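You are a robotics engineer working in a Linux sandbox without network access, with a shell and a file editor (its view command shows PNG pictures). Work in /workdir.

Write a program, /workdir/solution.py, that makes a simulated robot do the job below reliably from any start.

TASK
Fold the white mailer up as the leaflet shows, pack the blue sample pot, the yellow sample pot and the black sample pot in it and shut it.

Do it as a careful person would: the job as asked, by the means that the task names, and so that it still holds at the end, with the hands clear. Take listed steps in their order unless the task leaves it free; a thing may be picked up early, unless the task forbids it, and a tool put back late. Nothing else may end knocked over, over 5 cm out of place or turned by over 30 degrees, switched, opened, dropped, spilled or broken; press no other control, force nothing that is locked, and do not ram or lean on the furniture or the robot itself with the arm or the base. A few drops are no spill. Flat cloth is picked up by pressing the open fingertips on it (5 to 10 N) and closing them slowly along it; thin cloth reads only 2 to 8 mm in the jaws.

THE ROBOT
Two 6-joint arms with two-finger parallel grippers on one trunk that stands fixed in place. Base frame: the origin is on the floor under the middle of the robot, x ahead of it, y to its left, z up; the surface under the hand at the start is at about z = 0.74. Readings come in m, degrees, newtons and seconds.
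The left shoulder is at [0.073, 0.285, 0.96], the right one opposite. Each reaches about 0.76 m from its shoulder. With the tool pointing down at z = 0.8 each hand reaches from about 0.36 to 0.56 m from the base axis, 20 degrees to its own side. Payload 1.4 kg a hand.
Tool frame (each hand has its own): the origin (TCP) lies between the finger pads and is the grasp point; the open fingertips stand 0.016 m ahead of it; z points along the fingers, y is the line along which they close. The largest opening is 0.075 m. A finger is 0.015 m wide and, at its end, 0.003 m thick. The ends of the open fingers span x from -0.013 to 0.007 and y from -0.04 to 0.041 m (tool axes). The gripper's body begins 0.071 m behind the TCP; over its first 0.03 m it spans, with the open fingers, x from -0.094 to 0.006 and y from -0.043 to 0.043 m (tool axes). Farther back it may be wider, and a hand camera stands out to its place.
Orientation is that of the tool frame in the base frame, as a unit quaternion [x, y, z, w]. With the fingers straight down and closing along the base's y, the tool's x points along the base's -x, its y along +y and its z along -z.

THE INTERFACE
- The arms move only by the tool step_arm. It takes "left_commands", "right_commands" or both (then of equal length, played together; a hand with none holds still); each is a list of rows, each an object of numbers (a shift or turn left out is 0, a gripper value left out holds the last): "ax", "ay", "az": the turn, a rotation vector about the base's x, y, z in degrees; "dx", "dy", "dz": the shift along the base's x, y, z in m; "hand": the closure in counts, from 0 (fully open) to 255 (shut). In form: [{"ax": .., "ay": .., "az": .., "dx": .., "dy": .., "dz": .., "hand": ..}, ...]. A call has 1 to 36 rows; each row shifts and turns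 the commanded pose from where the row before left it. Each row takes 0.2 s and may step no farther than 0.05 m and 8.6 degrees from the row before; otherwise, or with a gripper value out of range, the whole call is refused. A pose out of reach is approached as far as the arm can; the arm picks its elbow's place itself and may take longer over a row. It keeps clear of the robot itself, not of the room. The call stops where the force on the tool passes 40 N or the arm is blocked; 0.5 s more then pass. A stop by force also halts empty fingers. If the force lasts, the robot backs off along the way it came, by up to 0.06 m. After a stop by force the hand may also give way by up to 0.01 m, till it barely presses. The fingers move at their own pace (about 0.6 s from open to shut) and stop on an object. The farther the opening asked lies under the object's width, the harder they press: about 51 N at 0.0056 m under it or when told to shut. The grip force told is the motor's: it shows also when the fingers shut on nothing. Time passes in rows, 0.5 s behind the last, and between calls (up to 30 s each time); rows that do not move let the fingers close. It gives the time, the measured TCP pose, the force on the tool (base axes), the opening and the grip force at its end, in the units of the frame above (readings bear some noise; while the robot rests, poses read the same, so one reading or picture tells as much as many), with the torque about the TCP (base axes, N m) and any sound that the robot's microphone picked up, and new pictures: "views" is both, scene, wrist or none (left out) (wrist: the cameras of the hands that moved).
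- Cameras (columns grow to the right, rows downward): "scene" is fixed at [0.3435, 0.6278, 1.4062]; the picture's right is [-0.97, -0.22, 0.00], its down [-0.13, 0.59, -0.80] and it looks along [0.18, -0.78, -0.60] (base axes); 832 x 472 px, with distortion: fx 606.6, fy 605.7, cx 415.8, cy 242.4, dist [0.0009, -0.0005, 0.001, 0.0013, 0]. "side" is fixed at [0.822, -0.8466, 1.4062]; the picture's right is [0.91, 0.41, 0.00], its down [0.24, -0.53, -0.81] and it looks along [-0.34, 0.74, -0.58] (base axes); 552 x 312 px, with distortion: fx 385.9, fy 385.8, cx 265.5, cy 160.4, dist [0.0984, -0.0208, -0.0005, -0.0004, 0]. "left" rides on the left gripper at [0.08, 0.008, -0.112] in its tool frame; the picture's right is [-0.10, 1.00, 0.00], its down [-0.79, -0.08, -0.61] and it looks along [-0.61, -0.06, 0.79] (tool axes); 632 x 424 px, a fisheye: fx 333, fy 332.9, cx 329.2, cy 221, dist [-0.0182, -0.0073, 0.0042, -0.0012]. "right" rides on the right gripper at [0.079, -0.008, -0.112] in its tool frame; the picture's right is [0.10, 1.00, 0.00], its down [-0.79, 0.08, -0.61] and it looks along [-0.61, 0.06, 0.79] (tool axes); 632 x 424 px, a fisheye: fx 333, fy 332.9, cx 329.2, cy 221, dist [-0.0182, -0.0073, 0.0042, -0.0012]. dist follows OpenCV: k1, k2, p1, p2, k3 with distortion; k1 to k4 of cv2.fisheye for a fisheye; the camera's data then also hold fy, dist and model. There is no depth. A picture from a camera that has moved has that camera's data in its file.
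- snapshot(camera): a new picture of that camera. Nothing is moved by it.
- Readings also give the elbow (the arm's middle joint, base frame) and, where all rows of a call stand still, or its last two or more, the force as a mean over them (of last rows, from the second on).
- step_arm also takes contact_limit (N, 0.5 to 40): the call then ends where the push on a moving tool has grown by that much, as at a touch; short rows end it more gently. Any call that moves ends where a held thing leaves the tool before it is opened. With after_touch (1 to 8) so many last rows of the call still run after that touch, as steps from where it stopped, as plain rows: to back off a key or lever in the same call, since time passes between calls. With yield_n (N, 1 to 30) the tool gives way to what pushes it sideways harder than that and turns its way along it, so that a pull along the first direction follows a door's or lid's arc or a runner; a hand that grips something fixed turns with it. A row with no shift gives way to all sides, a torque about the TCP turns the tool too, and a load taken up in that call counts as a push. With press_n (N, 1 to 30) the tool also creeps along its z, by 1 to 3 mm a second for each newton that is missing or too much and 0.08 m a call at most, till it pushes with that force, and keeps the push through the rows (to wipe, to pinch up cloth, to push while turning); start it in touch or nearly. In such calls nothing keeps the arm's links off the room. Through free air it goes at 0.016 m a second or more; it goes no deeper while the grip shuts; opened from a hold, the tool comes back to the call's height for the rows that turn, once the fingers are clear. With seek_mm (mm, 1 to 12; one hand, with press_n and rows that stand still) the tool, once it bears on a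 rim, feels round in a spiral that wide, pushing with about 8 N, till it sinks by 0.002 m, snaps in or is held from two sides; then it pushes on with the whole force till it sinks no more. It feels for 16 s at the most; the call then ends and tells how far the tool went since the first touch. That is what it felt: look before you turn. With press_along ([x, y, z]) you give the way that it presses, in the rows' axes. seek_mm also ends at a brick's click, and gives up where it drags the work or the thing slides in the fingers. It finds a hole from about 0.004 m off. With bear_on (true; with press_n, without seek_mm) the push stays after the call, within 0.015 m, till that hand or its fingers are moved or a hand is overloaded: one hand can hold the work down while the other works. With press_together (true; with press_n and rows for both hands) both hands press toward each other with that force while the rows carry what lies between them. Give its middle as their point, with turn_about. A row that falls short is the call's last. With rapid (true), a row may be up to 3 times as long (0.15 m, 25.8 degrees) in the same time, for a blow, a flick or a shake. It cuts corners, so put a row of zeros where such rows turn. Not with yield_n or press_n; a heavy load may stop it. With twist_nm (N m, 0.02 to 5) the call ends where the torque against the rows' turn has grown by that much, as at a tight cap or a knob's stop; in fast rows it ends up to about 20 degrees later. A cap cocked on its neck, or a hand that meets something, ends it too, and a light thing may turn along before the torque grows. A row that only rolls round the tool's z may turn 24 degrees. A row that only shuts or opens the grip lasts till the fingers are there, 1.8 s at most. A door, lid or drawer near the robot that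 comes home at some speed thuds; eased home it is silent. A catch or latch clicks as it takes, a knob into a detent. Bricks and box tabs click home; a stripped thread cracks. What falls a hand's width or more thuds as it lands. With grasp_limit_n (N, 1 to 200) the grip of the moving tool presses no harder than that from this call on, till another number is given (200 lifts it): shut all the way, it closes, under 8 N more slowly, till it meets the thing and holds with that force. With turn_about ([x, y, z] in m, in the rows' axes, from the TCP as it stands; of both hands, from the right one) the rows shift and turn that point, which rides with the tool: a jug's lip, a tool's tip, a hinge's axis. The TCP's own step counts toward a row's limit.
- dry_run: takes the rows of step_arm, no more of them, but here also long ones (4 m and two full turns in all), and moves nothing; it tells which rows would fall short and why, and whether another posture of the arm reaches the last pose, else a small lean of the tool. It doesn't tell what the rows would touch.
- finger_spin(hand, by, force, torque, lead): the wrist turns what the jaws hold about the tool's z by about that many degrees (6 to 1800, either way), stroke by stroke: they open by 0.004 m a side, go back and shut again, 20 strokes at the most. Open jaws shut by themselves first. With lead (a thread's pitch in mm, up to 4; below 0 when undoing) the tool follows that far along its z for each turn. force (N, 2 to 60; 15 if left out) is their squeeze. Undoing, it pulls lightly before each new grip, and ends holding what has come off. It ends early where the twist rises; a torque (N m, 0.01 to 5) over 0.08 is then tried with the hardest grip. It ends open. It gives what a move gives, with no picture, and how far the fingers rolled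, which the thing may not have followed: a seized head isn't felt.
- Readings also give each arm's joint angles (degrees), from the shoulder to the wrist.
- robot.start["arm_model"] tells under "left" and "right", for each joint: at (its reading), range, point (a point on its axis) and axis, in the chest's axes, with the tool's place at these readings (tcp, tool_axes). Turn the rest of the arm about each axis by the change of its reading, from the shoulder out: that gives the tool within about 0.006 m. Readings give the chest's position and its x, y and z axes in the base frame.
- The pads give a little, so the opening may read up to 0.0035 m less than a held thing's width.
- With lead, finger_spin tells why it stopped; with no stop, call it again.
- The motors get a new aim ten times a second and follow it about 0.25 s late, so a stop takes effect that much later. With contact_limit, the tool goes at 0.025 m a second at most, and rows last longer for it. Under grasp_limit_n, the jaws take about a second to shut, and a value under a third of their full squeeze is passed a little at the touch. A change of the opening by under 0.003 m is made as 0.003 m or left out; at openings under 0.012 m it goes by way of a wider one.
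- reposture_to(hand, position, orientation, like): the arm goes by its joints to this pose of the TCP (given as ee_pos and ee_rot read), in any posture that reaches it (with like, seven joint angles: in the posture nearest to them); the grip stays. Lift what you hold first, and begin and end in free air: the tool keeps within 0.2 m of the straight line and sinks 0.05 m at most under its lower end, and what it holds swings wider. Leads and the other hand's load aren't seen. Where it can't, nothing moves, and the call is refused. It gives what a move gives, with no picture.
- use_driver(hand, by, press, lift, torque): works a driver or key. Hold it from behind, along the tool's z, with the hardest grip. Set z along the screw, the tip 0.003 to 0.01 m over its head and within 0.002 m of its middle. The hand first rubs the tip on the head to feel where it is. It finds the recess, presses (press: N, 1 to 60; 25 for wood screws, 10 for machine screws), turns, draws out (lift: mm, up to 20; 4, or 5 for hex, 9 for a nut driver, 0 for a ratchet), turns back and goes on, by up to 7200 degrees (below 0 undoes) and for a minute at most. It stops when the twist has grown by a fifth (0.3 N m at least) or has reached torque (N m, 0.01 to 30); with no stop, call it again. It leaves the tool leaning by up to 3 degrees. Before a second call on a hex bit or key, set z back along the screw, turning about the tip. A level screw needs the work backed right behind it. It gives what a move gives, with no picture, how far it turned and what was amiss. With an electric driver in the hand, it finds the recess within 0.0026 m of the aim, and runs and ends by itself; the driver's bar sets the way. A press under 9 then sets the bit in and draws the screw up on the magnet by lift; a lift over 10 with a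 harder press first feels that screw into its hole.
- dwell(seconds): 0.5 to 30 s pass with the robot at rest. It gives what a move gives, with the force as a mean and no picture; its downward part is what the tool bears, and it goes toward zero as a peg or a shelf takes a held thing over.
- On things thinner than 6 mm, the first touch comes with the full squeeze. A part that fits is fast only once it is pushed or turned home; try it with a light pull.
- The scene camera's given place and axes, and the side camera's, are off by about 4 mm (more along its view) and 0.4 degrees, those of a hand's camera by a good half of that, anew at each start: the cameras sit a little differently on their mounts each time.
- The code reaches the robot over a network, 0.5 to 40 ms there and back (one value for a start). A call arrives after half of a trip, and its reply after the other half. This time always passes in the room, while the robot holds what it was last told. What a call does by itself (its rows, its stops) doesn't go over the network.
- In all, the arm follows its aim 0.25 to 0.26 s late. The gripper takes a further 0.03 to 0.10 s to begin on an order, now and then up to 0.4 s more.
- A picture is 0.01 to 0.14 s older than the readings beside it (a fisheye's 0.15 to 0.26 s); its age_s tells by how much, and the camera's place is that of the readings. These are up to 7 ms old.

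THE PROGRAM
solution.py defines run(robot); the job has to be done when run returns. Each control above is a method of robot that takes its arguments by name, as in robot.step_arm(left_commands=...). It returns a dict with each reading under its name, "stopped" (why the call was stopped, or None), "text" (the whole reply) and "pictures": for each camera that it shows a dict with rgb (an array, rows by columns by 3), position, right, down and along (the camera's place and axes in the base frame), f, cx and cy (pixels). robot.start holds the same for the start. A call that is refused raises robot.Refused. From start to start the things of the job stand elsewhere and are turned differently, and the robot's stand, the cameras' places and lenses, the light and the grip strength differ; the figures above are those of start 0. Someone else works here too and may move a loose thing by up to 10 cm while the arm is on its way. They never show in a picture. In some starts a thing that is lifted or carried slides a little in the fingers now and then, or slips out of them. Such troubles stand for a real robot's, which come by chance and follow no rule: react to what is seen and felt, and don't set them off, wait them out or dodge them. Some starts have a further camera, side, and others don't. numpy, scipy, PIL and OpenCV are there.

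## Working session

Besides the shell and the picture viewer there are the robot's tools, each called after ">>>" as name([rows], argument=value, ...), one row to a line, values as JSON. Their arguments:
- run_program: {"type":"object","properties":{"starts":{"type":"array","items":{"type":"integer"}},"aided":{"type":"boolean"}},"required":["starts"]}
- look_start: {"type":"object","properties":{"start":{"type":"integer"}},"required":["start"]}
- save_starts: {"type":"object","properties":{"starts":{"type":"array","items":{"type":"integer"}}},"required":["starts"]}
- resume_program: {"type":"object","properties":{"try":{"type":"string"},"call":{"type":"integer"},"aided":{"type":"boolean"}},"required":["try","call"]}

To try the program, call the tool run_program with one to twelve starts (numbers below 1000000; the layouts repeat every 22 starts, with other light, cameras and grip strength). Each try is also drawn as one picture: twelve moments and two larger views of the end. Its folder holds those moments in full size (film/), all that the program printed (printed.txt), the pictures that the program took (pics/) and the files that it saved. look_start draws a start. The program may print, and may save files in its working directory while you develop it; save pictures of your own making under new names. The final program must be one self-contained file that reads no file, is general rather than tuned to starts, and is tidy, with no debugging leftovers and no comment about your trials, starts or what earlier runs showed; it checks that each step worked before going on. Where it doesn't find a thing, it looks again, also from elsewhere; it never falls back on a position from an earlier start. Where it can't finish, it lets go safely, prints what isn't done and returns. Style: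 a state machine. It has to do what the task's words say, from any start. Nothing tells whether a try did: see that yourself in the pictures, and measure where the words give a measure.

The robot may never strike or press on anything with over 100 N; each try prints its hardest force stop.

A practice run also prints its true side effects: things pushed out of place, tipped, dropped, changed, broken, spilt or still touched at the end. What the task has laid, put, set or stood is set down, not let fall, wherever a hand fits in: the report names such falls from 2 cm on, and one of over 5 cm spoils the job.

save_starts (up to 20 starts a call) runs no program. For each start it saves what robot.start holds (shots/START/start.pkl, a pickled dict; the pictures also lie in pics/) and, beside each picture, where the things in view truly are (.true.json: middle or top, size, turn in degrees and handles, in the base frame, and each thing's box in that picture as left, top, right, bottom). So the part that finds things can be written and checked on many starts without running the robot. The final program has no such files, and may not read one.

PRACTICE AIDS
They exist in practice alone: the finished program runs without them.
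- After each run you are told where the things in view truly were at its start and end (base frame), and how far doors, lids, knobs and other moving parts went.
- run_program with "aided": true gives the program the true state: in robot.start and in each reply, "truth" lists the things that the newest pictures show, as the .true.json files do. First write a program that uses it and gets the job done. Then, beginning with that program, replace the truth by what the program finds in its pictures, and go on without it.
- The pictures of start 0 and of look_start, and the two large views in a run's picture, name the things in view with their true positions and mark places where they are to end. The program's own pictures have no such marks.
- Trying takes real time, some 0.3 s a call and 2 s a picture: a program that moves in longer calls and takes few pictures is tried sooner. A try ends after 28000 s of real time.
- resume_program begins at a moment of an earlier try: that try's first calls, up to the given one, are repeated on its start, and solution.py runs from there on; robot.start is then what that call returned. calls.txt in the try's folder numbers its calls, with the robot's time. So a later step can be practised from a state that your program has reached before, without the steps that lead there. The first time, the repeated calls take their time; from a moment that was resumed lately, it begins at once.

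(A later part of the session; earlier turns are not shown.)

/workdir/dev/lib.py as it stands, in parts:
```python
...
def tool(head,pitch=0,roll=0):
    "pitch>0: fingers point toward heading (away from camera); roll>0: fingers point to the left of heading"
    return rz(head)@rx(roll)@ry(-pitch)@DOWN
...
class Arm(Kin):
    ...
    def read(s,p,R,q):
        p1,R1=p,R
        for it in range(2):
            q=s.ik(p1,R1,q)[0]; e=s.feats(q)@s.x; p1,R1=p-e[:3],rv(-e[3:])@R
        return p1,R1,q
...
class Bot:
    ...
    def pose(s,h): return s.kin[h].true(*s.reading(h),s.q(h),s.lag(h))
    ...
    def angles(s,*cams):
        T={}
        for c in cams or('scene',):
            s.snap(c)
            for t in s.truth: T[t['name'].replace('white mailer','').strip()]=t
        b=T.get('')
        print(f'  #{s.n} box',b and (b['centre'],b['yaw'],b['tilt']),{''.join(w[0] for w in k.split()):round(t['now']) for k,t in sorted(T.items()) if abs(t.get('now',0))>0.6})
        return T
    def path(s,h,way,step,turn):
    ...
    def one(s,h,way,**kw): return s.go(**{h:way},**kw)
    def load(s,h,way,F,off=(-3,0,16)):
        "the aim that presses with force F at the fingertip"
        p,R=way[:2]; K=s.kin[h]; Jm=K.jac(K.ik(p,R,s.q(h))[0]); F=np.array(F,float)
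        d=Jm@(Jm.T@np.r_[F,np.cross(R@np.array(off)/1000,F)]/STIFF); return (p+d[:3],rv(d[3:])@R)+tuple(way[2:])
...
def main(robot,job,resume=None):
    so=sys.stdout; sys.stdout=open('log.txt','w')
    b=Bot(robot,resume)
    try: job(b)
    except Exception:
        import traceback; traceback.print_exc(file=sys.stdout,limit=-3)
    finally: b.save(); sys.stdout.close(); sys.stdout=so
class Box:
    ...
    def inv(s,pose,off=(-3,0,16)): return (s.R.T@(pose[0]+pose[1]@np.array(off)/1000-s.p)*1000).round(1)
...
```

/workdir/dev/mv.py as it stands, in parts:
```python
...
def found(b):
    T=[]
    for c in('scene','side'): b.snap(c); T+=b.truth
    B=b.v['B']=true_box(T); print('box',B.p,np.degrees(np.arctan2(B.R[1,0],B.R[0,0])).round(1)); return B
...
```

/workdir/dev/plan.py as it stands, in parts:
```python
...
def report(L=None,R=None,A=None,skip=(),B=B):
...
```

```bash
cd /workdir; cat dev/mv.py dev/box.py dev/plan.py dev/fake.py dev/v.py
```

```text
from lib import *
from fit import samples,fit,camT
def wait(b,s):
    b.note(); b.r=b.robot.dwell(seconds=s); b.n+=1
def hold(b,h,n=14,rows=8,d=(0,0,-1)):
    b.note(); b.r=b.robot.step_arm(**{h+'_commands':[{} for _ in range(rows)]},press_n=n,press_along=list(d),bear_on=True); b.n+=1
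    b.cmd[h]=b.reading(h); print(f'#{b.n} hold',h,b.pose(h)[0],b.force(h),b.r['stopped'])
def learn(b,h,B):
    P,N=samples(); wait(b,.5); c=b.snap(h); p,R=b.view(h,c); Q=B.R@rz(-90)
    if b.robot.__class__.__name__=='Fake': return
    wide=np.trace(b.kin[h].C[:6,:6])>.0022
    p1,R1,n,e,_=fit(c,P,N,Q.T@(p-B.p),Q.T@R,ranges=(45,30,30,20,20,12,6,3,3) if wide else (20,12,6,3,3))
    cp,cR=camT(c); dR=Q@R1@cR.T; t=b.reading(h)[0]; y=0
    if n>100 and e<.5: y=b.kin[h].learn(b.q(h),b.lag(h),np.r_[B.p+Q@p1+dR@(t-cp)-t,logR(dR)])
    print('learn',h,n,round(e,2),(y*np.array([1e3,1e3,1e3,57,57,57])).round(1))
CAL=[(-20,70,110,40,5,0),(-90,40,70,90,25,-15),(-100,0,90,10,10,20),(-20,-10,60,115,25,-15),(40,30,70,60,30,0),(100,110,60,20,25,-20),(110,100,90,100,10,-25),(0,190,50,90,20,0),(-60,150,100,70,-15,10),(0,170,60,10,15,20),(30,80,60,125,15,-20),(-60,80,70,-15,0,0)]
def calibrate(b,B):
    b.go(left=[([0.27,0.38,0.93],tool(0))],right=[([0.27,-0.38,0.93],tool(0))],quiet=True)
    for h,m in(('right',1),('left',-1)):
        for k,(X,Y,Z,hd,pi,ro) in enumerate(CAL):
            w=B.at(X,-m*Y,Z,tool(m*hd,pi,m*ro),g=255*(k%2)); q,e,mg=b.kin[h].ik(*w[:2])
            if e>1e-4 or mg<5: print('skip',h,k); continue
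            b.one(h,[w],quiet=True); learn(b,h,B)
        b.one(h,[([0.3,-m*.35,0.9],tool(0))],quiet=True)
def drag(b,B,T,pts=((0,120),(0,-120)),N=5):
    R={'left':tool(-45,10),'right':tool(45,10)}; P=dict(zip(H2,pts))
    def at(C,h,Z): return Box(*(C.p+C.R@np.r_[P[h],0]/1000)[:2],-90).at(0,0,Z,R[h],g=255)
    b.go(**{h:[at(B,h,70),at(B,h,15)] for h in H2},quiet=True)
    b.go(**{h:[at(B,h,3),b.load(h,at(B,h,3),[0,0,-N])] for h in H2},step=.005)
    p0={h:b.pose(h)[0]-at(B,h,3)[0] for h in H2}; a=logR(T.R@B.R.T)[2]; y0=np.degrees(np.arctan2(B.R[1,0],B.R[0,0]))-90
    Cs=[Box(*(B.p+(T.p-B.p)*t)[:2],y0+np.degrees(a)*t) for t in np.linspace(0,1,8)[1:]]
    b.go(**{h:[b.load(h,at(C,h,3),[0,0,-N]) for C in Cs] for h in H2},step=.01)
    for k in range(2):
        e={h:(at(T,h,3)[0]+p0[h]-b.pose(h)[0])*[1,1,0] for h in H2}; print(e)
        b.go(**{h:[(b.aim(h)[0]+e[h],)] for h in H2},step=.005)
    b.go(**{h:[b.pose(h),at(T,h,20),at(T,h,70)] for h in H2},step=.015)
def found(b):
    T=[]
    for c in('scene','side'): b.snap(c); T+=b.truth
    B=b.v['B']=true_box(T); print('box',B.p,np.degrees(np.arctan2(B.R[1,0],B.R[0,0])).round(1)); return B
def tip(pose,off=(-1.5,0,17)): return pose[0]+pose[1]@np.array(off)/1000
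def servo(b,ways,holds={},gain=.7,lim=.04,quiet=False,step=.015):
    "one call per waypoint; the fingertip's error is fed back"
    bias=b.v.setdefault('bias',{h:np.zeros(3) for h in H2}); n=max(map(len,ways.values()))
    for i in range(n):
        W={h:w[min(i,len(w)-1)] for h,w in ways.items()}; C=dict(W)
        for h,(w,F) in holds.items(): W[h]=w; C[h]=b.load(h,w,F)
        if b.go(**{h:[(c[0]+bias[h],)+tuple(c[1:])] for h,c in C.items()},quiet=quiet or i<n-1,step=step): return True
        for h in W:
            bias[h]+=gain*(tip(W[h])-tip(b.pose(h)))*[1,1,h not in holds]; bias[h]*=min(1,lim/(np.linalg.norm(bias[h])+1e-9))
"the mailer as hinged panels; X to the lid, Y left, mm"
from lib import *
EAR=[(64.8,90),(122.6,90),(120.4,122),(107.7,146),(68.5,146),(64.8,142)]
WING=[(127,82),(237.5,82),(218.7,134.6),(178,134.6),(150,117),(140,108),(134,100),(129,90)]
rect=lambda x0,x1,y0,y1:[(x0,y0),(x1,y0),(x1,y1),(x0,y1)]
PAN={'base':(None,None,None,rect(-61.5,61.5,-93.2,93.2)),
 'fw':('base',(-61.5,0),(0,1),rect(-124.3,-61.5,-90,90)),'bw':('base',(61.5,0),(0,-1),rect(61.5,124.5,-90,90)),
 'l':('bw',(124.5,0),(0,-1),rect(124.5,244,-82,82)),
 'tf':('l',(244,0),(0,-1),[(244,-76.7),(280,-76.7),(296,-70),(300.7,-56),(300.7,56),(296,70),(280,76.7),(244,76.7)])}
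for s,m in(('l',1),('r',-1)):
    M=lambda P,k=1:[(k*x,m*y) for x,y in P]
    PAN[s+'fe']=('fw',(0,90*m),(m,0),M(EAR,-1)); PAN[s+'be']=('bw',(0,90*m),(m,0),M(EAR)); PAN[s+'lw']=('l',(0,82*m),(m,0),M(WING))
    PAN[s+'ow']=('base',(0,93.2*m),(m,0),M(rect(-63,63,93.2,156.2))); PAN[s+'wt']=(s+'ow',(0,156.2*m),(m,0),M(rect(-59.2,59.2,156.2,163.1)))
    PAN[s+'iw']=(s+'wt',(0,163.1*m),(m,0),M([(-59.2,163.1),(59.2,163.1),(56.3,223),(43,226),(-43,226),(-56.3,223)]))
def frames(A):
    T={}
    for k,(par,c,ax,_) in PAN.items():
        if par is None: T[k]=(np.eye(3),np.zeros(3)); continue
        R,t=T[par]; c=np.r_[c,1.5]; Q=rv(np.r_[ax,0]*np.radians(A.get(k,0))); T[k]=(R@Q,t+R@(c-Q@c))
    return T
def pt(A,k,x,y,z=1.5):
    R,t=frames(A)[k]; return R@[x,y,z]+t
def panels(A,B):
    T=frames(A); return {k:(np.array([(x,y,z) for z in(0,3) for x,y in P[3]])@T[k][0].T+T[k][1])@B.R.T/1000+B.p for k,P in PAN.items()}
import sys; sys.path.insert(0,'/workdir/dev')
from shape import *
from box import *
import itertools
st=pickle.load(open('/workdir/shots/4/start.pkl','rb')); K={h:Kin(st,h) for h in H2}
B=Box(.432,0,-90)
BODY=[boxv((-.2,.13),(-.42,.42),(.82,.92))]
def body(h,way,w=0):
    "pieces, joint margin"
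    q,e,m=K[h].ik(*way[:2]); return arm(K[h],q,w/1000,h),(m if e<1e-4 else -e*1000)
def fin(R,w,side):
    "offset of the pad tip of the finger that lies toward side (box axes)"
    return (-3,np.sign(R[:,1]@side)*w/2,16)
def report(L=None,R=None,A=None,skip=(),B=B):
    out=[];S={}
    for h,x in zip(H2,(L,R)):
        if x is None: continue
        S[h],m=body(h,*x); o=f'{h[0]}: j{m:.0f} body{dist(S[h][:13],BODY)[0]*1000:.0f} tab{min(p[:,2].min() for p in S[h][8:])*1000-740:.0f}'
        if A is not None:
            d={k:dist(S[h],[P],.012) for k,P in panels(A,B).items() if k not in skip}; o+=' '+' '.join(f'{k}:{v[0]*1000:.0f}/{v[1]}' for k,v in d.items() if v[1] is not None)
        out.append(o)
    if len(S)==2: d=dist(*S.values()); out.append(f'hh{d[0]*1000:.0f} {d[1:]}')
    return ' | '.join(out)
def draw(L=None,R=None,A={},eye=(-.6,-.3,.5),size=420,span=.5,B=B,c=None):
    e=np.array(eye,float); e/=np.linalg.norm(e); r=np.cross([0,0,1],e) if abs(e[2])<.999 else np.array([0,-1.,0]); r/=np.linalg.norm(r); u=np.cross(e,r); c=B.p+[0,0,.06] if c is None else c
    items=[(P,(235,235,235) if k!='base' else (200,220,235)) for k,P in panels(A,B).items()]
    for h,x,col in zip(H2,(L,R),((220,140,90),(90,140,230))):
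        if x is not None: items+=[(P,col) for P in body(h,*x)[0][:15]]
    im=np.full((size,size,3),(90,130,90),np.uint8); zb=np.full((size,size),-9.); yy,xx=np.mgrid[:size,:size]; k=size/span
    for P,col in items:
        Q=np.c_[(P-c)@r*k+size/2,size/2-(P-c)@u*k,(P-c)@e*k]; H=ConvexHull(Q,qhull_options='QJ')
        for s,eq in zip(H.simplices,H.equations):
            if eq[2]<=1e-3: continue
            m=np.zeros((size,size),np.uint8); cv2.fillConvexPoly(m,(Q[s,:2]*16).astype(np.int32),1,8,4); i=np.nonzero(m)
            z=np.clip(-(eq[0]*i[1]+eq[1]*i[0]+eq[3])/eq[2],Q[s,2].min(),Q[s,2].max())/k; ok=z>zb[i]; i=(i[0][ok],i[1][ok]); zb[i]=z[ok]; im[i]=np.array(col)*(.62+.38*(eq[:3]@[.35,-.6,.72]))
    return im
def show(ims,c=4):
    ims=list(ims)+[0*ims[0]]*(-len(ims)%c); cv2.imwrite('/workdir/dev/m2.png',np.vstack([np.hstack(ims[i:i+c]) for i in range(0,len(ims),c)]))
"offline reach check of solution.py: fake.py START"
import sys; sys.path.insert(0,'/workdir/dev')
from lib import *
from shape import *
BODY=[boxv((-.2,.13),(-.42,.42),(.82,.92))]
import lib, json, glob, runpy
class Fake:
    Refused=ValueError
    def __init__(s,i):
        s.start=pickle.load(open(f'/workdir/shots/{i}/start.pkl','rb')); T={}
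        for f in glob.glob(f'/workdir/shots/{i}/pics/*.true.json'):
            for t in json.load(open(f))['things']: T[t['name']]=t
        s.start['truth']=list(T.values()); s.r=dict(s.start); s.k={h:Kin(s.start,h) for h in('left','right')}; s.n=0; s.low=99
    def sync(s,b):
        for h in s.k:
            p,R=b.cmd[h]; s.r[h+'_ee_pos']=p; s.r[h+'_ee_rot']=Rot.from_matrix(R).as_quat(); s.r[h+'_joint angles']=np.insert(np.degrees(s.k[h].ik(p,R)[0]),2,0)
    def step_arm(s,**kw):
        s.n+=1; r=s.r=dict(s.r,stopped=None,text=''); bad={}
        P={h:[np.array(r[h+'_ee_pos']),Rot.from_quat(r[h+'_ee_rot']).as_matrix(),np.radians(np.array(r[h+'_joint angles'])[J])] for h in s.k}
        n=max(len(kw.get(h+'_commands',[])) for h in s.k)
        def low(k,v,lim,*a):
            if v<lim and v<bad.get(k,(99,))[0]: bad[k]=(round(v),)+a
        for i in range(n):
            for h in s.k:
                rows=kw.get(h+'_commands')
                if not rows: continue
                row=rows[i]; p,R,q=P[h]; p=p+[row.get(k,0) for k in('dx','dy','dz')]; R=rv(np.radians([row.get(k,0) for k in('ax','ay','az')]))@R
                if 'hand' in row: r[h+'_gripper_width']=.075*(1-row['hand']/255)
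                q,e,m=s.k[h].ik(p,R,q); P[h]=[p,R,q]; low('reach '+h,m-e*1000,3,i,np.degrees(q).round(),p.round(3))
            if i%2==(n-1)%2:
                S={h:arm(s.k[h],P[h][2],r[h+'_gripper_width'],h) for h in s.k}
                for h in S: low('body '+h,dist(S[h][:13],BODY,.02)[0]*1000,10,i)
                d=dist(*S.values(),.02); low('hh',d[0]*1000,10,i,d[1:])
        for h in s.k:
            p,R,q=P[h]; r[h+'_ee_pos']=p; r[h+'_ee_rot']=Rot.from_matrix(R).as_quat(); r[h+'_joint angles']=np.insert(np.degrees(q),2,0)
        if bad: print(f'#{s.n}/{n}',bad,file=sys.stderr)
        return r
    def snapshot(s,camera): s.n+=1; return s.start
    def dwell(s,seconds): s.n+=1; return s.r
os.makedirs('/tmp/fake',exist_ok=True); os.chdir('/tmp/fake')
F=Fake(int(sys.argv[1])); init=Bot.__init__
def init2(s,robot,resume=None):
    init(s,robot,resume); F.n=s.n; F.sync(s); s.r=F.r
Bot.__init__=init2
runpy.run_path('/workdir/solution.py')['run'](F)
L=open('log.txt').read()
print('calls',F.n,L[L.index('Traceback'):] if 'Traceback' in L else 'ok')
#!/usr/bin/env python3
"view: v.py [run] cam:n ... -> dev/m1.png"
import sys,glob,pickle; sys.path.insert(0,'/workdir/dev')
from mont import *
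import argparse
a=argparse.ArgumentParser(); a.add_argument('-r',default=''); a.add_argument('-c',type=int,default=3); a.add_argument('-w',type=int,default=500); a.add_argument('-s',default=''); a.add_argument('-k',default=''); a.add_argument('-z',type=float,default=.2);a.add_argument('-q',action='store_true'); a=a.parse_args()
run=sorted(glob.glob(f'/workdir/runs/{a.r}*'))[-1]; print(run)
if not a.q: print(open(run+'/log.txt').read())
S=pickle.load(open(run+'/shots.pkl','rb'))
if a.k: S=[s for s in S if s['cam'] in a.k.split(',')]
if a.s: S=eval('S['+a.s+']') if ':' in a.s else [s for s in S if s['n'] in eval('['+a.s+']')]
from lib import project
ims=[]
for s in S:
    im=s['pic']['rgb'][...,::-1].copy()
    if s['cam'] in('scene','side') and a.z:
        c=[t['centre'] for t in (s.get('truth') or []) if t['name']=='white mailer']; c=np.array(c[0] if c else s.get('centre',[.4,0,.74]))+[0,0,.05]
        q=project(s['pic'],c); r=a.z*s['pic']['f']/np.linalg.norm(c-s['pic']['position'])
        k=a.w/(2*r); im=cv2.warpAffine(im,np.array([[k,0,a.w/2-k*q[0]],[0,k,a.w*.375-k*q[1]]]),(a.w,int(a.w*.75)),flags=cv2.INTER_CUBIC)
    ims.append(im)
import os
if not ims and os.path.exists('/workdir/dev/m1.png'): os.remove('/workdir/dev/m1.png')
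if ims: mont(ims,'/workdir/dev/m1.png',min(a.c,len(ims)),a.w,[f"{s['n']} {s['cam']}" for s in S])
```

```bash
cd /workdir; cat dev/fit.py dev/shape.py dev/mont.py; ls runs | tail -50; ls start0/pics
```

```text
import sys,pickle; sys.path.insert(0,'/workdir/dev')
from lib import *
from scipy.ndimage import map_coordinates, gaussian_filter
from scipy.optimize import least_squares
HALF=np.array([(10,-124.3),(90,-124.3),(90,-122.5),(122,-120.3),(146,-107.7),(146,-68.5),(142,-64.8),(142,-63),(156,-63),(156,-59.2),(223,-56.3),(223,-44),(226,-43),(226,-38),(226,-32),(226,-27),(226,-22),(223,-21),(223,21),(226,22),(226,27),(226,32),(226,38),(226,43),(223,44),(223,56.3),(156,59.2),(156,63),(142,63),(142,64.8),(146,68.5),(146,107.7),(122,120.4),(90,122.7),(82,127),(90,129),(100,134),(108,140),(117,150),(126,164),(134.6,178),(134.6,218.7),(82,237.5),(82,244),(76.7,244),(76.7,280),(75,289),(70,296),(63,300),(56,300.7),(0,300.7)])/1000
def samples(half=HALF,ds=0.004):
    P=[];N=[]
    for a,b in zip(half[:-1],half[1:]):
        L=np.linalg.norm(b-a)
        if L<0.009: continue
        t=(b-a)/L
        for s in np.arange(0.003,L-0.002,ds):
            for m in(1,-1): P.append((a+t*s)*[m,1]); N.append(np.array([t[1],-t[0]])*[m,1])
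    P=np.c_[P,np.full(len(P),.003)];N=np.c_[N,np.zeros(len(N))]
    return P,N
def camT(c):
    R=Rot.from_matrix(np.array([c['right'],c['down'],c['along']]).T).as_matrix(); return np.array(c['position'],float),R
def withT(c,p,R): return dict(c,position=p,right=R[:,0],down=R[:,1],along=R[:,2])
def fit(c,P,N,p,R,ranges=(45,30,20,12,6,3,3),dbg=False):
    rgb=c['rgb'].astype(float); g=gaussian_filter(rgb[...,0],0.7); H,W=g.shape
    hi=np.percentile(g,90); dark=gaussian_filter(rgb.max(-1),1)<0.3*hi
    dark=cv2.dilate(cv2.morphologyEx(dark.astype(np.uint8),cv2.MORPH_OPEN,np.ones((9,9))),np.ones((7,7)))>0
    for it,rg in enumerate(ranges):
        cc=withT(c,p,R); q=project(cc,P); T=np.cross([0,0,1],N); t=project(cc,P+T*1e-3)-q; n=np.c_[t[:,1],-t[:,0]]; n/=np.linalg.norm(n,axis=1)[:,None]
        n*=np.sign(((project(cc,P+N*1e-3)-q)*n).sum(1))[:,None]
        s=np.arange(-rg-3,rg+3.01,.5); X=q[:,None]+s[None,:,None]*n[:,None]
        v=map_coordinates(g,[X[...,1],X[...,0]],order=1,cval=np.nan); dk=map_coordinates(dark.astype(np.uint8),[X[...,1],X[...,0]],order=0,cval=1)
        d=v[:,4:-8]-v[:,8:-4]; d[~np.isfinite(d)|(dk[:,6:-6]>0)|(v[:,:-12]<.55*hi)]=0; s2=s[6:-6]
        k=np.argmax(d*(1-.3*np.abs(s2)/rg),1); i=np.arange(len(k)); ok=(d[i,k]>.1*hi)&(k>0)&(k<len(s2)-1)&((P-p)@R[:,2]>0.02)
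        k=np.clip(k,1,len(s2)-2); a,b,e=d[i,k-1],d[i,k],d[i,k+1]; off=s2[k]+.25*np.clip((a-e)/(a-2*b+e-1e-9),-1,1)
        m=q+off[:,None]*n
        def res(x):
            r=((project(withT(c,p+x[:3],rv(x[3:])@R),P[ok])-m[ok])*n[ok]).sum(1)
            return np.r_[r,x[:3]*(1500 if it<2 else 30)]
        x=least_squares(res,np.zeros(6),loss='cauchy',f_scale=max(rg/4,.5),x_scale=.01).x; r=res(x)[:-3]
        p=p+x[:3];R=rv(x[3:])@R
    return p,R,ok.sum(),np.median(np.abs(r)),(ok,m,n)
def boxT(x,y,yaw): return np.array([x,y,.74]),rz(yaw)
if __name__=='__main__':
    P,N=samples(); out={}
    for run,B in(('004_start2',boxT(.3222,.0644,-86.8)),('004_start24',boxT(.3222,.0646,-86.8))):
        S=pickle.load(open(f'runs/{run}/shots.pkl','rb')); acc=[]
        for s in S[:32]:
            c=s['pic']; p,R=camT(c); p,R=B[1].T@(p-B[0]),B[1].T@R
            p1,R1,n,e,_=fit(c,P,N,p,R); s['fit']=(p1,R1,n,e)
        pickle.dump(S,open(f'runs/{run}/fit.pkl','wb'))
"convex pieces of the arm, for offline planning"
import numpy as np
from scipy.spatial import ConvexHull, cKDTree
from lib import *
def boxv(x,y,z): return np.array([(a,b,c) for a in x for b in y for c in z],float)
def cyl(a,b,r,n=12):
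    a,b=np.array(a,float),np.array(b,float); d=(b-a)/np.linalg.norm(b-a); u=np.cross(d,[.3,.5,.8]); u/=np.linalg.norm(u); v=np.cross(d,u)
    t=np.arange(n)*2*np.pi/n; ring=r*(np.outer(np.cos(t),u)+np.outer(np.sin(t),v)); return np.vstack([a+ring,b+ring])
SEC=[(17,-7,4,2.5),(-8,-27,5,6.5),(-40,-55,6,20),(-50,-72,6,24),(-58,-94,6,24),(-70,-94,6,24)]
def hand(w,side):
    out=[]
    for s in(1,-1):
        S=[boxv((x0,x1),(s*w*500,s*(w*500+t)),(z,)) for z,x0,x1,t in SEC]
        out+=[np.vstack(S[:2]),np.vstack(S[1:3]),np.vstack(S[2:4]),np.vstack(S[3:])]
    cy=8 if side=='left' else -8
    out+=[boxv((-94,6),(-43,43),(-100,-70)),cyl((-42.6,0,-100),(-42.6,0,-200),29),boxv((-15,80),(-5,5),(-126,-116)),boxv((-12,12),(-12,12),(-12,12))@ry(-38).T+(89,cy,-121)]
    return [o/1000 for o in out]
def arm(K,q,w,side):
    p,R,P,A=K.fk(q,True); out=[o@R.T+p for o in hand(w,side)]
    c=p+R@[-.0426,0,-.168]; d=P[4]-c; d=A[4]*np.sign(d@A[4])
    out+=[cyl(c+d*.035,c+d*.098,.033),cyl(P[3]-A[3]*.036,P[3]+A[3]*.036,.034),cyl(P[3],c+d*.02,.025)]
    f=P[3]-P[2]; f/=np.linalg.norm(f); up=np.cross(A[2],f); up*=np.sign(up[2])
    out+=[cyl(P[2]+up*.058,P[3],.032),cyl(P[1],P[2],.036),cyl(P[2]-A[2]*.045,P[2]+A[2]*.045,.045)]
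    return out
def gjk(A,B):
    "distance of two convex vertex sets (Frank-Wolfe with exact simplex solve)"
    from scipy.optimize import nnls
    v=A.mean(0)-B.mean(0); W=[]
    for it in range(25):
        w=A[np.argmin(A@v)]-B[np.argmax(B@v)]
        if W and v@v-v@w<1e-8: break
        W.append(w); M=np.array(W); l,_=nnls(np.vstack([M.T,np.ones(len(W))]),np.array([0,0,0,1.])); l/=l.sum(); v=l@M; W=[x for x,k in zip(W,l) if k>0]
        if v@v<1e-10: return 0.
    return np.linalg.norm(v)
def dist(As,Bs,far=.06):
    ca=np.array([a.mean(0) for a in As]); cb=np.array([a.mean(0) for a in Bs]); ra=np.array([np.linalg.norm(a-c,axis=1).max() for a,c in zip(As,ca)]); rb=np.array([np.linalg.norm(a-c,axis=1).max() for a,c in zip(Bs,cb)])
    L=np.linalg.norm(ca[:,None]-cb[None],axis=-1)-ra[:,None]-rb[None]; best=(far,None,None)
    for k in np.argsort(L.ravel()):
        i,j=divmod(k,len(Bs))
        if L[i,j]>best[0]: break
        d=gjk(As[i],Bs[j])
        if d<best[0]: best=(d,int(i),int(j))
        if d==0: break
    return best
import sys, cv2, numpy as np
def mont(files, out, cols, w=None, labels=None):
    ims=[cv2.imread(f) if isinstance(f,str) else f for f in files]
    h0,w0=ims[0].shape[:2]
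    w=w or w0; h=int(h0*w/w0)
    rows=(len(ims)+cols-1)//cols
    M=np.zeros((rows*h,cols*w,3),np.uint8)
    for i,im in enumerate(ims):
        if im is None: continue
        s=min(w/im.shape[1],h/im.shape[0])
        im=cv2.resize(im,(int(im.shape[1]*s),int(im.shape[0]*s)),interpolation=cv2.INTER_AREA if s<1 else cv2.INTER_CUBIC)
        if labels: cv2.putText(im,str(labels[i]),(4,16),0,0.5,(0,255,255),1,cv2.LINE_AA)
        M[i//cols*h:i//cols*h+im.shape[0],i%cols*w:i%cols*w+im.shape[1]]=im
    cv2.imwrite(out,M)
003_start2
004_start2
004_start24
005_start2
006_start2
007_start2
008_start2
009_start2
010_start2
011_start2
012_start4
013_start4
014_start4
015_start4
016_start8
017_start4
018_start4
019_start4
020_start4
021_start4
022_start4
023_start4
024_start4
025_start4
026_start4
027_start4
028_start4
029_start4
030_start4
031_start4
032_start4
033_start4
034_start4
035_start4
036_start4
037_start4
038_start4
039_start4
040_start4
041_start4
000_left.json
000_left.png
000_right.json
000_right.png
000_scene.json
000_scene.png
000_side.json
000_side.png
```

View /workdir/start0/pics/000_scene.png

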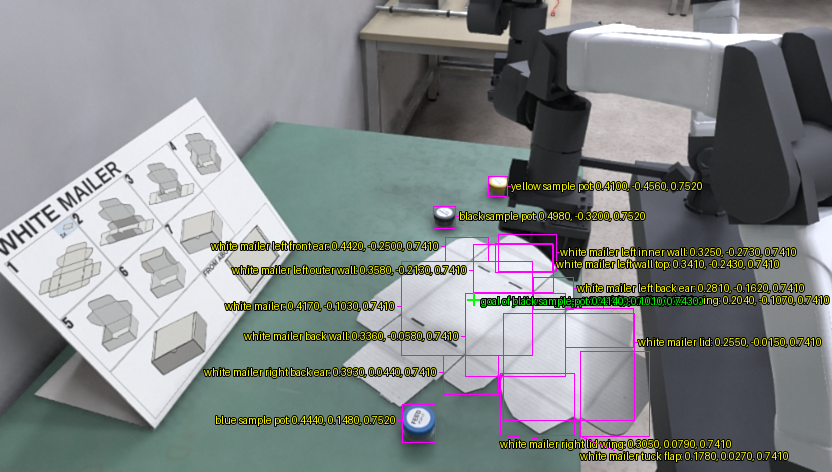

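View /workdir/dev/leaf.png

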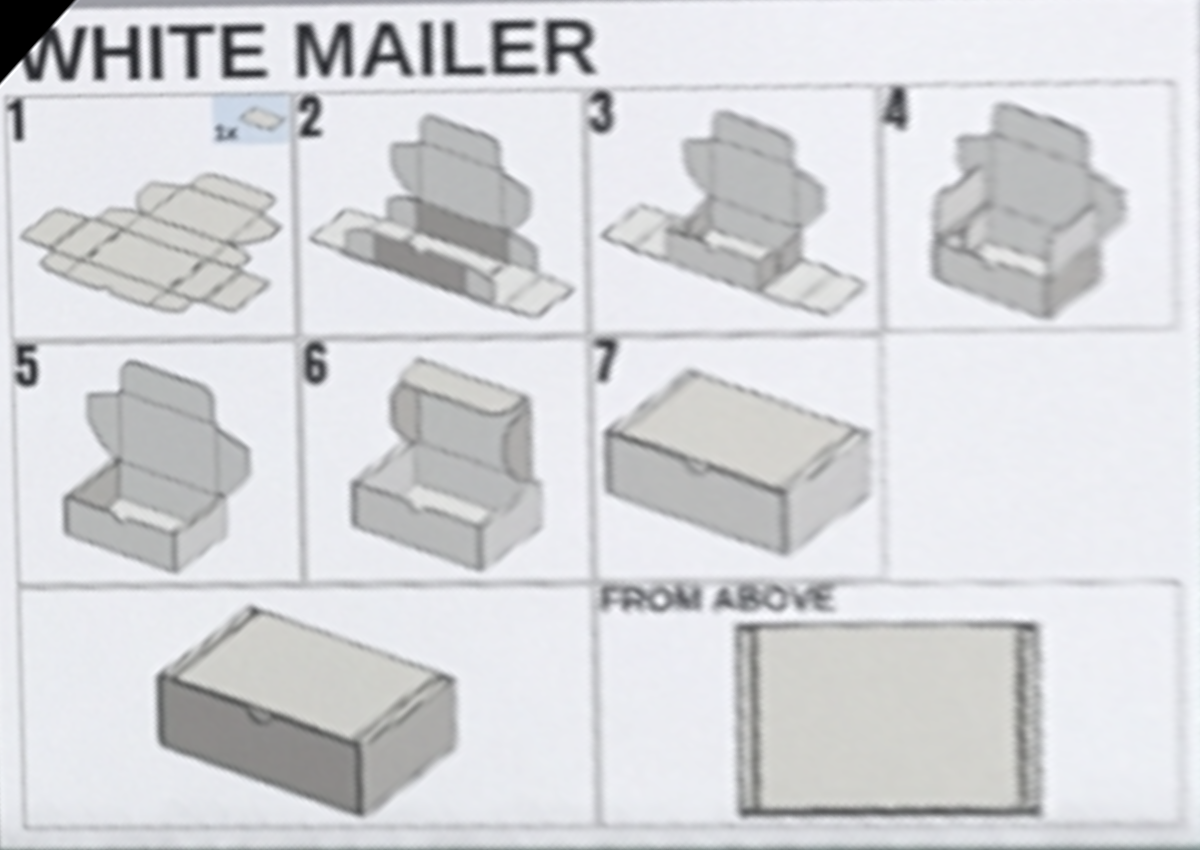

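```bash
cd /workdir; cat runs/041_start4/log.txt | cut -c1-200 | head -20; cat > solution.py <<'E'
import sys; sys.path.insert(0,'/workdir/dev')
from lib import *
from mv import *
def run(robot): main(robot,job,resume=('040_start4',138))
def job(b):
    h='right'; y=-20; G=lambda w:255*(1-w/75)
    def at(a,r,lean,g=None,off=(-1.5,0,17),pitch=0):
        t=np.radians(a); return B.at(-61.5-r*np.cos(t),y,1.5+r*np.sin(t),tool(90,pitch,-lean),off,g)
    B=found(b)
    b.one(h,[at(55,25,35),at(55,25,35,g=255)]+[(None,)]*3,quiet=True)
    b.one(h,[b.load(h,at(a,25,90-a),[0,0,-4]) for a in(60,75,90,100,112)],turn=4); b.angles(h)
    B=found(b)
    RL=tool(-90,35,0); H=lambda Z:B.at(75,40,Z,RL,g=0)
    b.one('left',[H(100),H(15)]); b.one('left',[H(3),b.load('left',H(3),[0,0,-18])],step=.005)
    def out(a,r,lean,F):
        R=tool(90,0,-lean); s=np.sign(R[0,1]); t=np.radians(a)
        w=B.at(-61.5-r*np.cos(t)-1.5*np.sin(t),y,1.5+r*np.sin(t)-1.5*np.cos(t),R,(-1.5,-s*38.5,17),0)
        return b.load(h,w,B.R@np.array([np.sin(t),0,np.cos(t)])*F,(-1.5,-s*38.5,17))
    b.one(h,[out(112,30,-15,4),out(112,38,-10,4)],step=.008); b.angles(h)
    for a,l in((125,-5),(140,0),(155,0),(170,0),(180,0)):
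        b.one(h,[out(a,38,l,5+(a-112)/10)],step=.006); b.angles(h,'scene')
    b.one(h,[out(180,38,0,20)],step=.006); b.angles(h,'scene')
    b.one(h,[out(150,45,0,0),out(120,70,0,0),out(120,120,0,0)],step=.01); b.angles(h,'scene')
E
python3 dev/fake.py 4
```

```text
box [ 0.459 -0.005  0.74 ] -0.8
#142 r (-55 -16 28) e=(11 4 18) F=(-2 -2 6) w=2.2
  #143 box ([0.467, -0.007, 0.741], -91.0, 0) {'fw': 87}
0 [0.01, -0.22, -0.05]  #144 box ([0.467, -0.007, 0.741], -91.0, 0) {'fw': 87}
  #146 box ([0.475, -0.008, 0.742], -91.0, 0) {'fw': 42}
  #148 box ([0.475, -0.008, 0.742], -91.0, 0) {'fw': 42}
box [ 0.475 -0.008  0.74 ] -1.0
#152 r (-57 -15 29) e=(9 5 19) F=(-5 -3 5) w=2.2
  #153 box ([0.481, -0.008, 0.741], -91.0, 0) {'fw': 87}
0 [-0.32, -0.31, -0.1]  #154 box ([0.481, -0.008, 0.741], -91.0, 0) {'fw': 87}
  #156 box ([0.489, -0.009, 0.741], -91.0, 0) {'fw': 45}
  #158 box ([0.489, -0.009, 0.741], -91.0, 0) {'fw': 45}
box [ 0.489 -0.009  0.74 ] -0.9
#162 r (-60 -14 25) e=(6 6 16) F=(-3 -2 5) w=2.2
  #163 box ([0.491, -0.009, 0.741], -91.0, 0) {'fw': 88}
1 [-0.06, -0.2, 0.01]  #165 box ([0.491, -0.009, 0.741], -91.0, 0) {'fw': 88}
  #167 box ([0.495, -0.01, 0.742], -91.0, 0) {'fw': 50}
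  #169 box ([0.495, -0.01, 0.742], -91.0, 0) {'fw': 50}
box [ 0.495 -0.01   0.74 ] -0.8
#173 r (-62 -14 24) e=(5 5 15) F=(-3 -3 1) w=2.2
calls 170 ok#146/13 {'hh': (0, 6, (7, 12))}
#147/24 {'hh': (0, 1, (7, 8))}
#148/10 {'hh': (0, 1, (13, 12))}
#150/3 {'hh': (0, 0, (15, 12))}
#153/2 {'hh': (0, 1, (15, 12))}
#156/3 {'hh': (0, 0, (15, 12))}
#159/4 {'hh': (0, 1, (15, 12))}
#162/3 {'hh': (0, 0, (8, 7))}
#165/5 {'hh': (0, 0, (8, 7))}
#168/18 {'hh': (0, 1, (8, 7))}
```

```bash
cd /workdir/dev; cat > t.py <<'E'
from plan import *
B=Box(.46,0,-90)
def out(a,r,lean,y,pitch=0):
    R=tool(90,pitch,-lean); s=np.sign(R[0,1]); t=np.radians(a)
    return B.at(-61.5-r*np.cos(t)-1.5*np.sin(t),y,1.5+r*np.sin(t)-1.5*np.cos(t),R,(-1.5,-s*38.5,17),0)
for HY,hd,pi in((40,-90,35),(120,-90,30),(120,-45,30),(150,-90,30),(60,-90,50)):
  for y in(-20,-60):
    L=B.at(0 if HY>100 else 60,HY,3,tool(hd,pi,0))
    print(HY,hd,pi,y,report((L,75),(out(112,30,-22,y),3),B=B),'||',report((L,75),(out(170,38,0,y),75),B=B))
E
python3 t.py
```

```text
40 -90 35 -20 l: j51 body60 tab47 | r: j-65 body60 tab80 | hh0 (7, 8) || l: j51 body60 tab47 | r: j18 body60 tab97 | hh0 (7, 8)
40 -90 35 -60 l: j51 body60 tab47 | r: j-79 body60 tab82 | hh0 (7, 8) || l: j51 body60 tab47 | r: j27 body60 tab97 | hh0 (7, 8)
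120 -90 30 -20 l: j48 body60 tab60 | r: j-65 body60 tab80 | hh13 (3, 8) || l: j48 body60 tab60 | r: j18 body60 tab97 | hh6 (3, 8)
120 -90 30 -60 l: j48 body60 tab60 | r: j-79 body60 tab82 | hh47 (3, 8) || l: j48 body60 tab60 | r: j27 body60 tab97 | hh46 (3, 8)
120 -45 30 -20 l: j62 body60 tab60 | r: j-65 body60 tab80 | hh0 (7, 8) || l: j62 body60 tab60 | r: j18 body60 tab97 | hh0 (7, 3)
120 -45 30 -60 l: j62 body60 tab60 | r: j-79 body60 tab82 | hh16 (7, 8) || l: j62 body60 tab60 | r: j27 body60 tab97 | hh14 (7, 8)
150 -90 30 -20 l: j43 body60 tab60 | r: j-65 body60 tab80 | hh43 (3, 8) || l: j43 body60 tab60 | r: j18 body60 tab97 | hh36 (3, 8)
150 -90 30 -60 l: j43 body60 tab60 | r: j-79 body60 tab82 | hh60 (None, None) || l: j43 body60 tab60 | r: j27 body60 tab97 | hh60 (None, None)
60 -90 50 -20 l: j40 body60 tab8 | r: j-65 body60 tab80 | hh0 (7, 8) || l: j40 body60 tab8 | r: j18 body60 tab97 | hh0 (7, 8)
60 -90 50 -60 l: j40 body60 tab8 | r: j-79 body60 tab82 | hh27 (7, 8) || l: j40 body60 tab8 | r: j27 body60 tab97 | hh26 (7, 8)
```

```bash
cd /workdir; python3 - <<'E'
s=open('solution.py').read()
s=s.replace("y=-20;","y=-55;").replace("(60,75,90,100,112)","(60,75,90,100)").replace("RL=tool(-90,35,0); H=lambda Z:B.at(75,40,Z,RL,g=0)","RL=tool(-90,42,0); H=lambda Z:B.at(60,65,Z,RL,g=0)")
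s=s.replace("[out(112,30,-15,4),out(112,38,-10,4)]","[out(100,30,-5,4),out(100,42,5,4)]").replace("((125,-5),(140,0)","((112,5),(125,5),(140,0)")
s=s.replace("    B=found(b)\n    b.one(h,[at(55","    B=found(b); print(B.inv(b.pose(h)),b.r['right_gripper_width'])\n    b.one(h,[at(55")
open('solution.py','w').write(s)
E
python3 dev/fake.py 4; python3 - <<'E'
import sys; sys.path.insert(0,'/workdir/dev')
from lib import *
st=pickle.load(open('/workdir/runs/040_start4/state.pkl','rb')); c,k,v=pickle.loads(st[138]); print(c, v['B'].p)
E
```

```text
calls 173 ok
{'left': (array([0.4409, 0.2239, 0.8751]), array([[-0.8335,  0.5355,  0.1362],
       [ 0.5252,  0.8444, -0.1056],
       [-0.1715, -0.0165, -0.985 ]])), 'right': (array([ 0.3413, -0.0114,  0.8057]), array([[-0.0255, -0.9024,  0.4302],
       [-0.9978,  0.0494,  0.0446],
       [-0.0615, -0.4281, -0.9016]]))} [ 0.436 -0.004  0.74 ]#146/14 {'hh': (0, 7, (7, 12))}
#147/24 {'hh': (8, 1, (7, 8))}
```

```bash
cd /workdir; sed -i 's/\[H(100),H(15)\]/[B.at(60,150,30,RL,g=0),H(15)]/' solution.py; python3 dev/fake.py 4
```

```text
calls 173 ok#146/14 {'hh': (6, 13, (8, 12))}
#147/24 {'hh': (8, 1, (7, 8))}
```

>>> resume_program(try="040_start4", call=138, aided=true)

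```text
start 4: the program ran to its end; ended at 206 s after 35 calls; force stops 0; side effects: sample box is still touched; sample box back is still touched; picture: runs/042_start4/film.png
truly, at the start (base frame, m): white mailer middle [0.427, -0.021, 0.741], turned -105.0 degrees; blue sample pot middle [0.575, 0.373, 0.752], turned 164.0 degrees; white mailer inside top [0.431, -0.022, 0.743], turned -105.0 degrees; yellow sample pot middle [0.455, -0.353, 0.752], turned 140.0 degrees; black sample pot middle [0.515, -0.263, 0.752], turned 137.0 degrees; white mailer right inner wall middle [0.377, -0.209, 0.741], turned to 0.0 degrees (shut 90.0, open 0.0); white mailer right wall top middle [0.386, -0.176, 0.741], turned to 0.0 degrees (shut 90.0, open 0.0); white mailer left front ear middle [0.369, 0.116, 0.741], turned to -0.0 degrees (shut 90.0, open 0.0); white mailer right outer wall middle [0.395, -0.142, 0.741], turned to 0.0 degrees (shut 90.0, open 0.0); white mailer right front ear middle [0.308, -0.111, 0.741], turned to -0.0 degrees (shut 90.0, open 0.0); white mailer front wall middle [0.338, 0.003, 0.741], turned to 0.0 degrees (shut 90.0, open 0.0); white mailer right back ear middle [0.486, -0.158, 0.741], turned to 0.0 degrees (shut 90.0, open 0.0); white mailer left outer wall middle [0.459, 0.1, 0.741], turned to 0.0 degrees (shut 90.0, open 0.0); white mailer left wall top middle [0.468, 0.133, 0.741], turned to 0.0 degrees (shut 90.0, open 0.0); white mailer left inner wall middle [0.477, 0.166, 0.741], turned to 0.0 degrees (shut 90.0, open 0.0); white mailer back wall middle [0.517, -0.045, 0.741], turned to -0.0 degrees (shut 90.0, open 0.0)
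truly, at the end (base frame, m): white mailer middle [0.479, -0.015, 0.742], turned -87.0 degrees; blue sample pot middle [0.575, 0.373, 0.752], turned 164.0 degrees; white mailer inside top [0.483, -0.015, 0.743], turned -87.0 degrees; yellow sample pot middle [0.455, -0.353, 0.752], turned 140.0 degrees; black sample pot middle [0.515, -0.263, 0.752], turned 137.0 degrees; white mailer left back ear middle [0.565, 0.107, 0.742], turned to 0.2 degrees (shut 90.0, open 0.0); white mailer left outer wall middle [0.473, 0.11, 0.742], turned to 0.2 degrees (shut 90.0, open 0.0); white mailer back wall middle [0.572, -0.01, 0.741], turned to 0.1 degrees (shut 90.0, open 0.0); white mailer left wall top middle [0.472, 0.145, 0.742], turned to 0.0 degrees (shut 90.0, open 0.0); white mailer left lid wing middle [0.659, 0.099, 0.742], turned to 0.3 degrees (shut 90.0, open 0.0); white mailer front wall middle [0.411, -0.018, 0.772], turned to 78.0 degrees (shut 90.0, open 0.0); white mailer left inner wall middle [0.47, 0.179, 0.742], turned to -0.1 degrees (shut 90.0, open 0.0); white mailer right front ear middle [0.417, -0.135, 0.771], turned to -1.2 degrees (shut 90.0, open 0.0); white mailer left front ear middle [0.405, 0.099, 0.771], turned to -1.2 degrees (shut 90.0, open 0.0); white mailer right outer wall middle [0.485, -0.14, 0.742], turned to 0.2 degrees (shut 90.0, open 0.0); white mailer lid middle [0.663, -0.006, 0.741], turned to 0.1 degrees (shut 90.0, open 0.0)
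truly, parts that move: white mailer right inner wall turns from 90 (shut) to 0 (open) degrees: 0 at the start, 0 to 0 on the way, -0 at the end; white mailer right wall top turns from 90 (shut) to 0 (open) degrees: 0 at the start, 0 to 0.2 on the way, 0.1 at the end; white mailer left front ear turns from 90 (shut) to 0 (open) degrees: -0 at the start, -7.4 to -0 on the way, -1.2 at the end; white mailer right outer wall turns from 90 (shut) to 0 (open) degrees: 0 at the start, 0 to 0.7 on the way, 0.2 at the end; white mailer right front ear turns from 90 (shut) to 0 (open) degrees: -0 at the start, -7.4 to -0 on the way, -1.2 at the end; white mailer front wall turns from 90 (shut) to 0 (open) degrees: 0 at the start, 0 to 138.5 on the way, 78 at the end; white mailer right back ear turns from 90 (shut) to 0 (open) degrees: 0 at the start, 0 to 0.7 on the way, 0.7 at the end; white mailer left outer wall turns from 90 (shut) to 0 (open) degrees: 0 at the start, 0 to 0.2 on the way, 0.2 at the end
```

```bash
cd /workdir; python3 dev/v.py -k right,scene -s=-12: -c 4 -w 400
```

```text
/workdir/runs/042_start4
box [ 0.459 -0.005  0.74 ] -0.8
[-106.1  -17.8   42.9] 0.0607
#142 r (-49 -50 33) e=(9 3 18) F=(-7 -5 7) w=2.2
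  #143 box ([0.468, -0.006, 0.741], -91.0, 0) {'fw': 96, 'rbe': 1, 'row': 1}
box [ 0.468 -0.006  0.74 ] -1.1
#146 l (61 62 18) e=(1 -2 3) F=(5 -0 -2) w=75.1
#147 l (61 62 4) e=(54 -39 92) F=(-3 6 26) w=74.4
#148 r (-14 -60 38) e=(-22 -9 -15) F=(3 3 -2) w=75.1
  #149 box ([0.476, -0.012, 0.743], -88.0, 1) {'bw': 1, 'fw': 87}
#150 r (-10 -60 36) e=(-28 -11 -10) F=(-12 -8 1) w=75.1
  #152 box ([0.476, -0.013, 0.742], -88.0, 1) {'fw': 92}
#153 r (-2 -61 34) e=(-30 -11 -4) F=(-12 -9 3) w=75.1
  #155 box ([0.478, -0.014, 0.742], -88.0, 0) {'fw': 104}
#156 r (13 -59 24) e=(-23 -9 7) F=(-1 1 6) w=75.1
  #158 box ([0.478, -0.014, 0.741], -88.0, 0) {'fw': 134, 'rbe': 1}
#159 r (13 -59 22) e=(-19 -8 23) F=(-2 -1 10) w=75.1
  #161 box ([0.478, -0.014, 0.741], -88.0, 0) {'fw': 136, 'lfe': -2, 'rbe': 1, 'rfe': -2}
#162 r (14 -58 19) e=(-7 -5 40) F=(-3 -1 14) w=75.1
  #164 box ([0.478, -0.014, 0.741], -88.0, 0) {'fw': 138, 'lfe': -7, 'rbe': 1, 'rfe': -7}
#165 r (-0 -58 6) e=(-7 -3 41) F=(-6 -3 13) w=75.1
  #167 box ([0.478, -0.014, 0.741], -88.0, 0) {'fw': 134, 'lfe': -2, 'rbe': 1, 'rfe': -2}
#168 r (-4 -59 1) e=(-5 -3 64) F=(-9 -5 22) w=75.1
  #170 box ([0.478, -0.014, 0.741], -88.0, 0) {'fw': 131, 'lfe': -1, 'rbe': 1, 'rfe': -1}
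#171 r (35 -49 107) e=(0 5 -1) F=(2 3 -0) w=75.1
  #173 box ([0.479, -0.015, 0.742], -87.0, 0) {'fw': 78, 'lfe': -1, 'rfe': -1}
```

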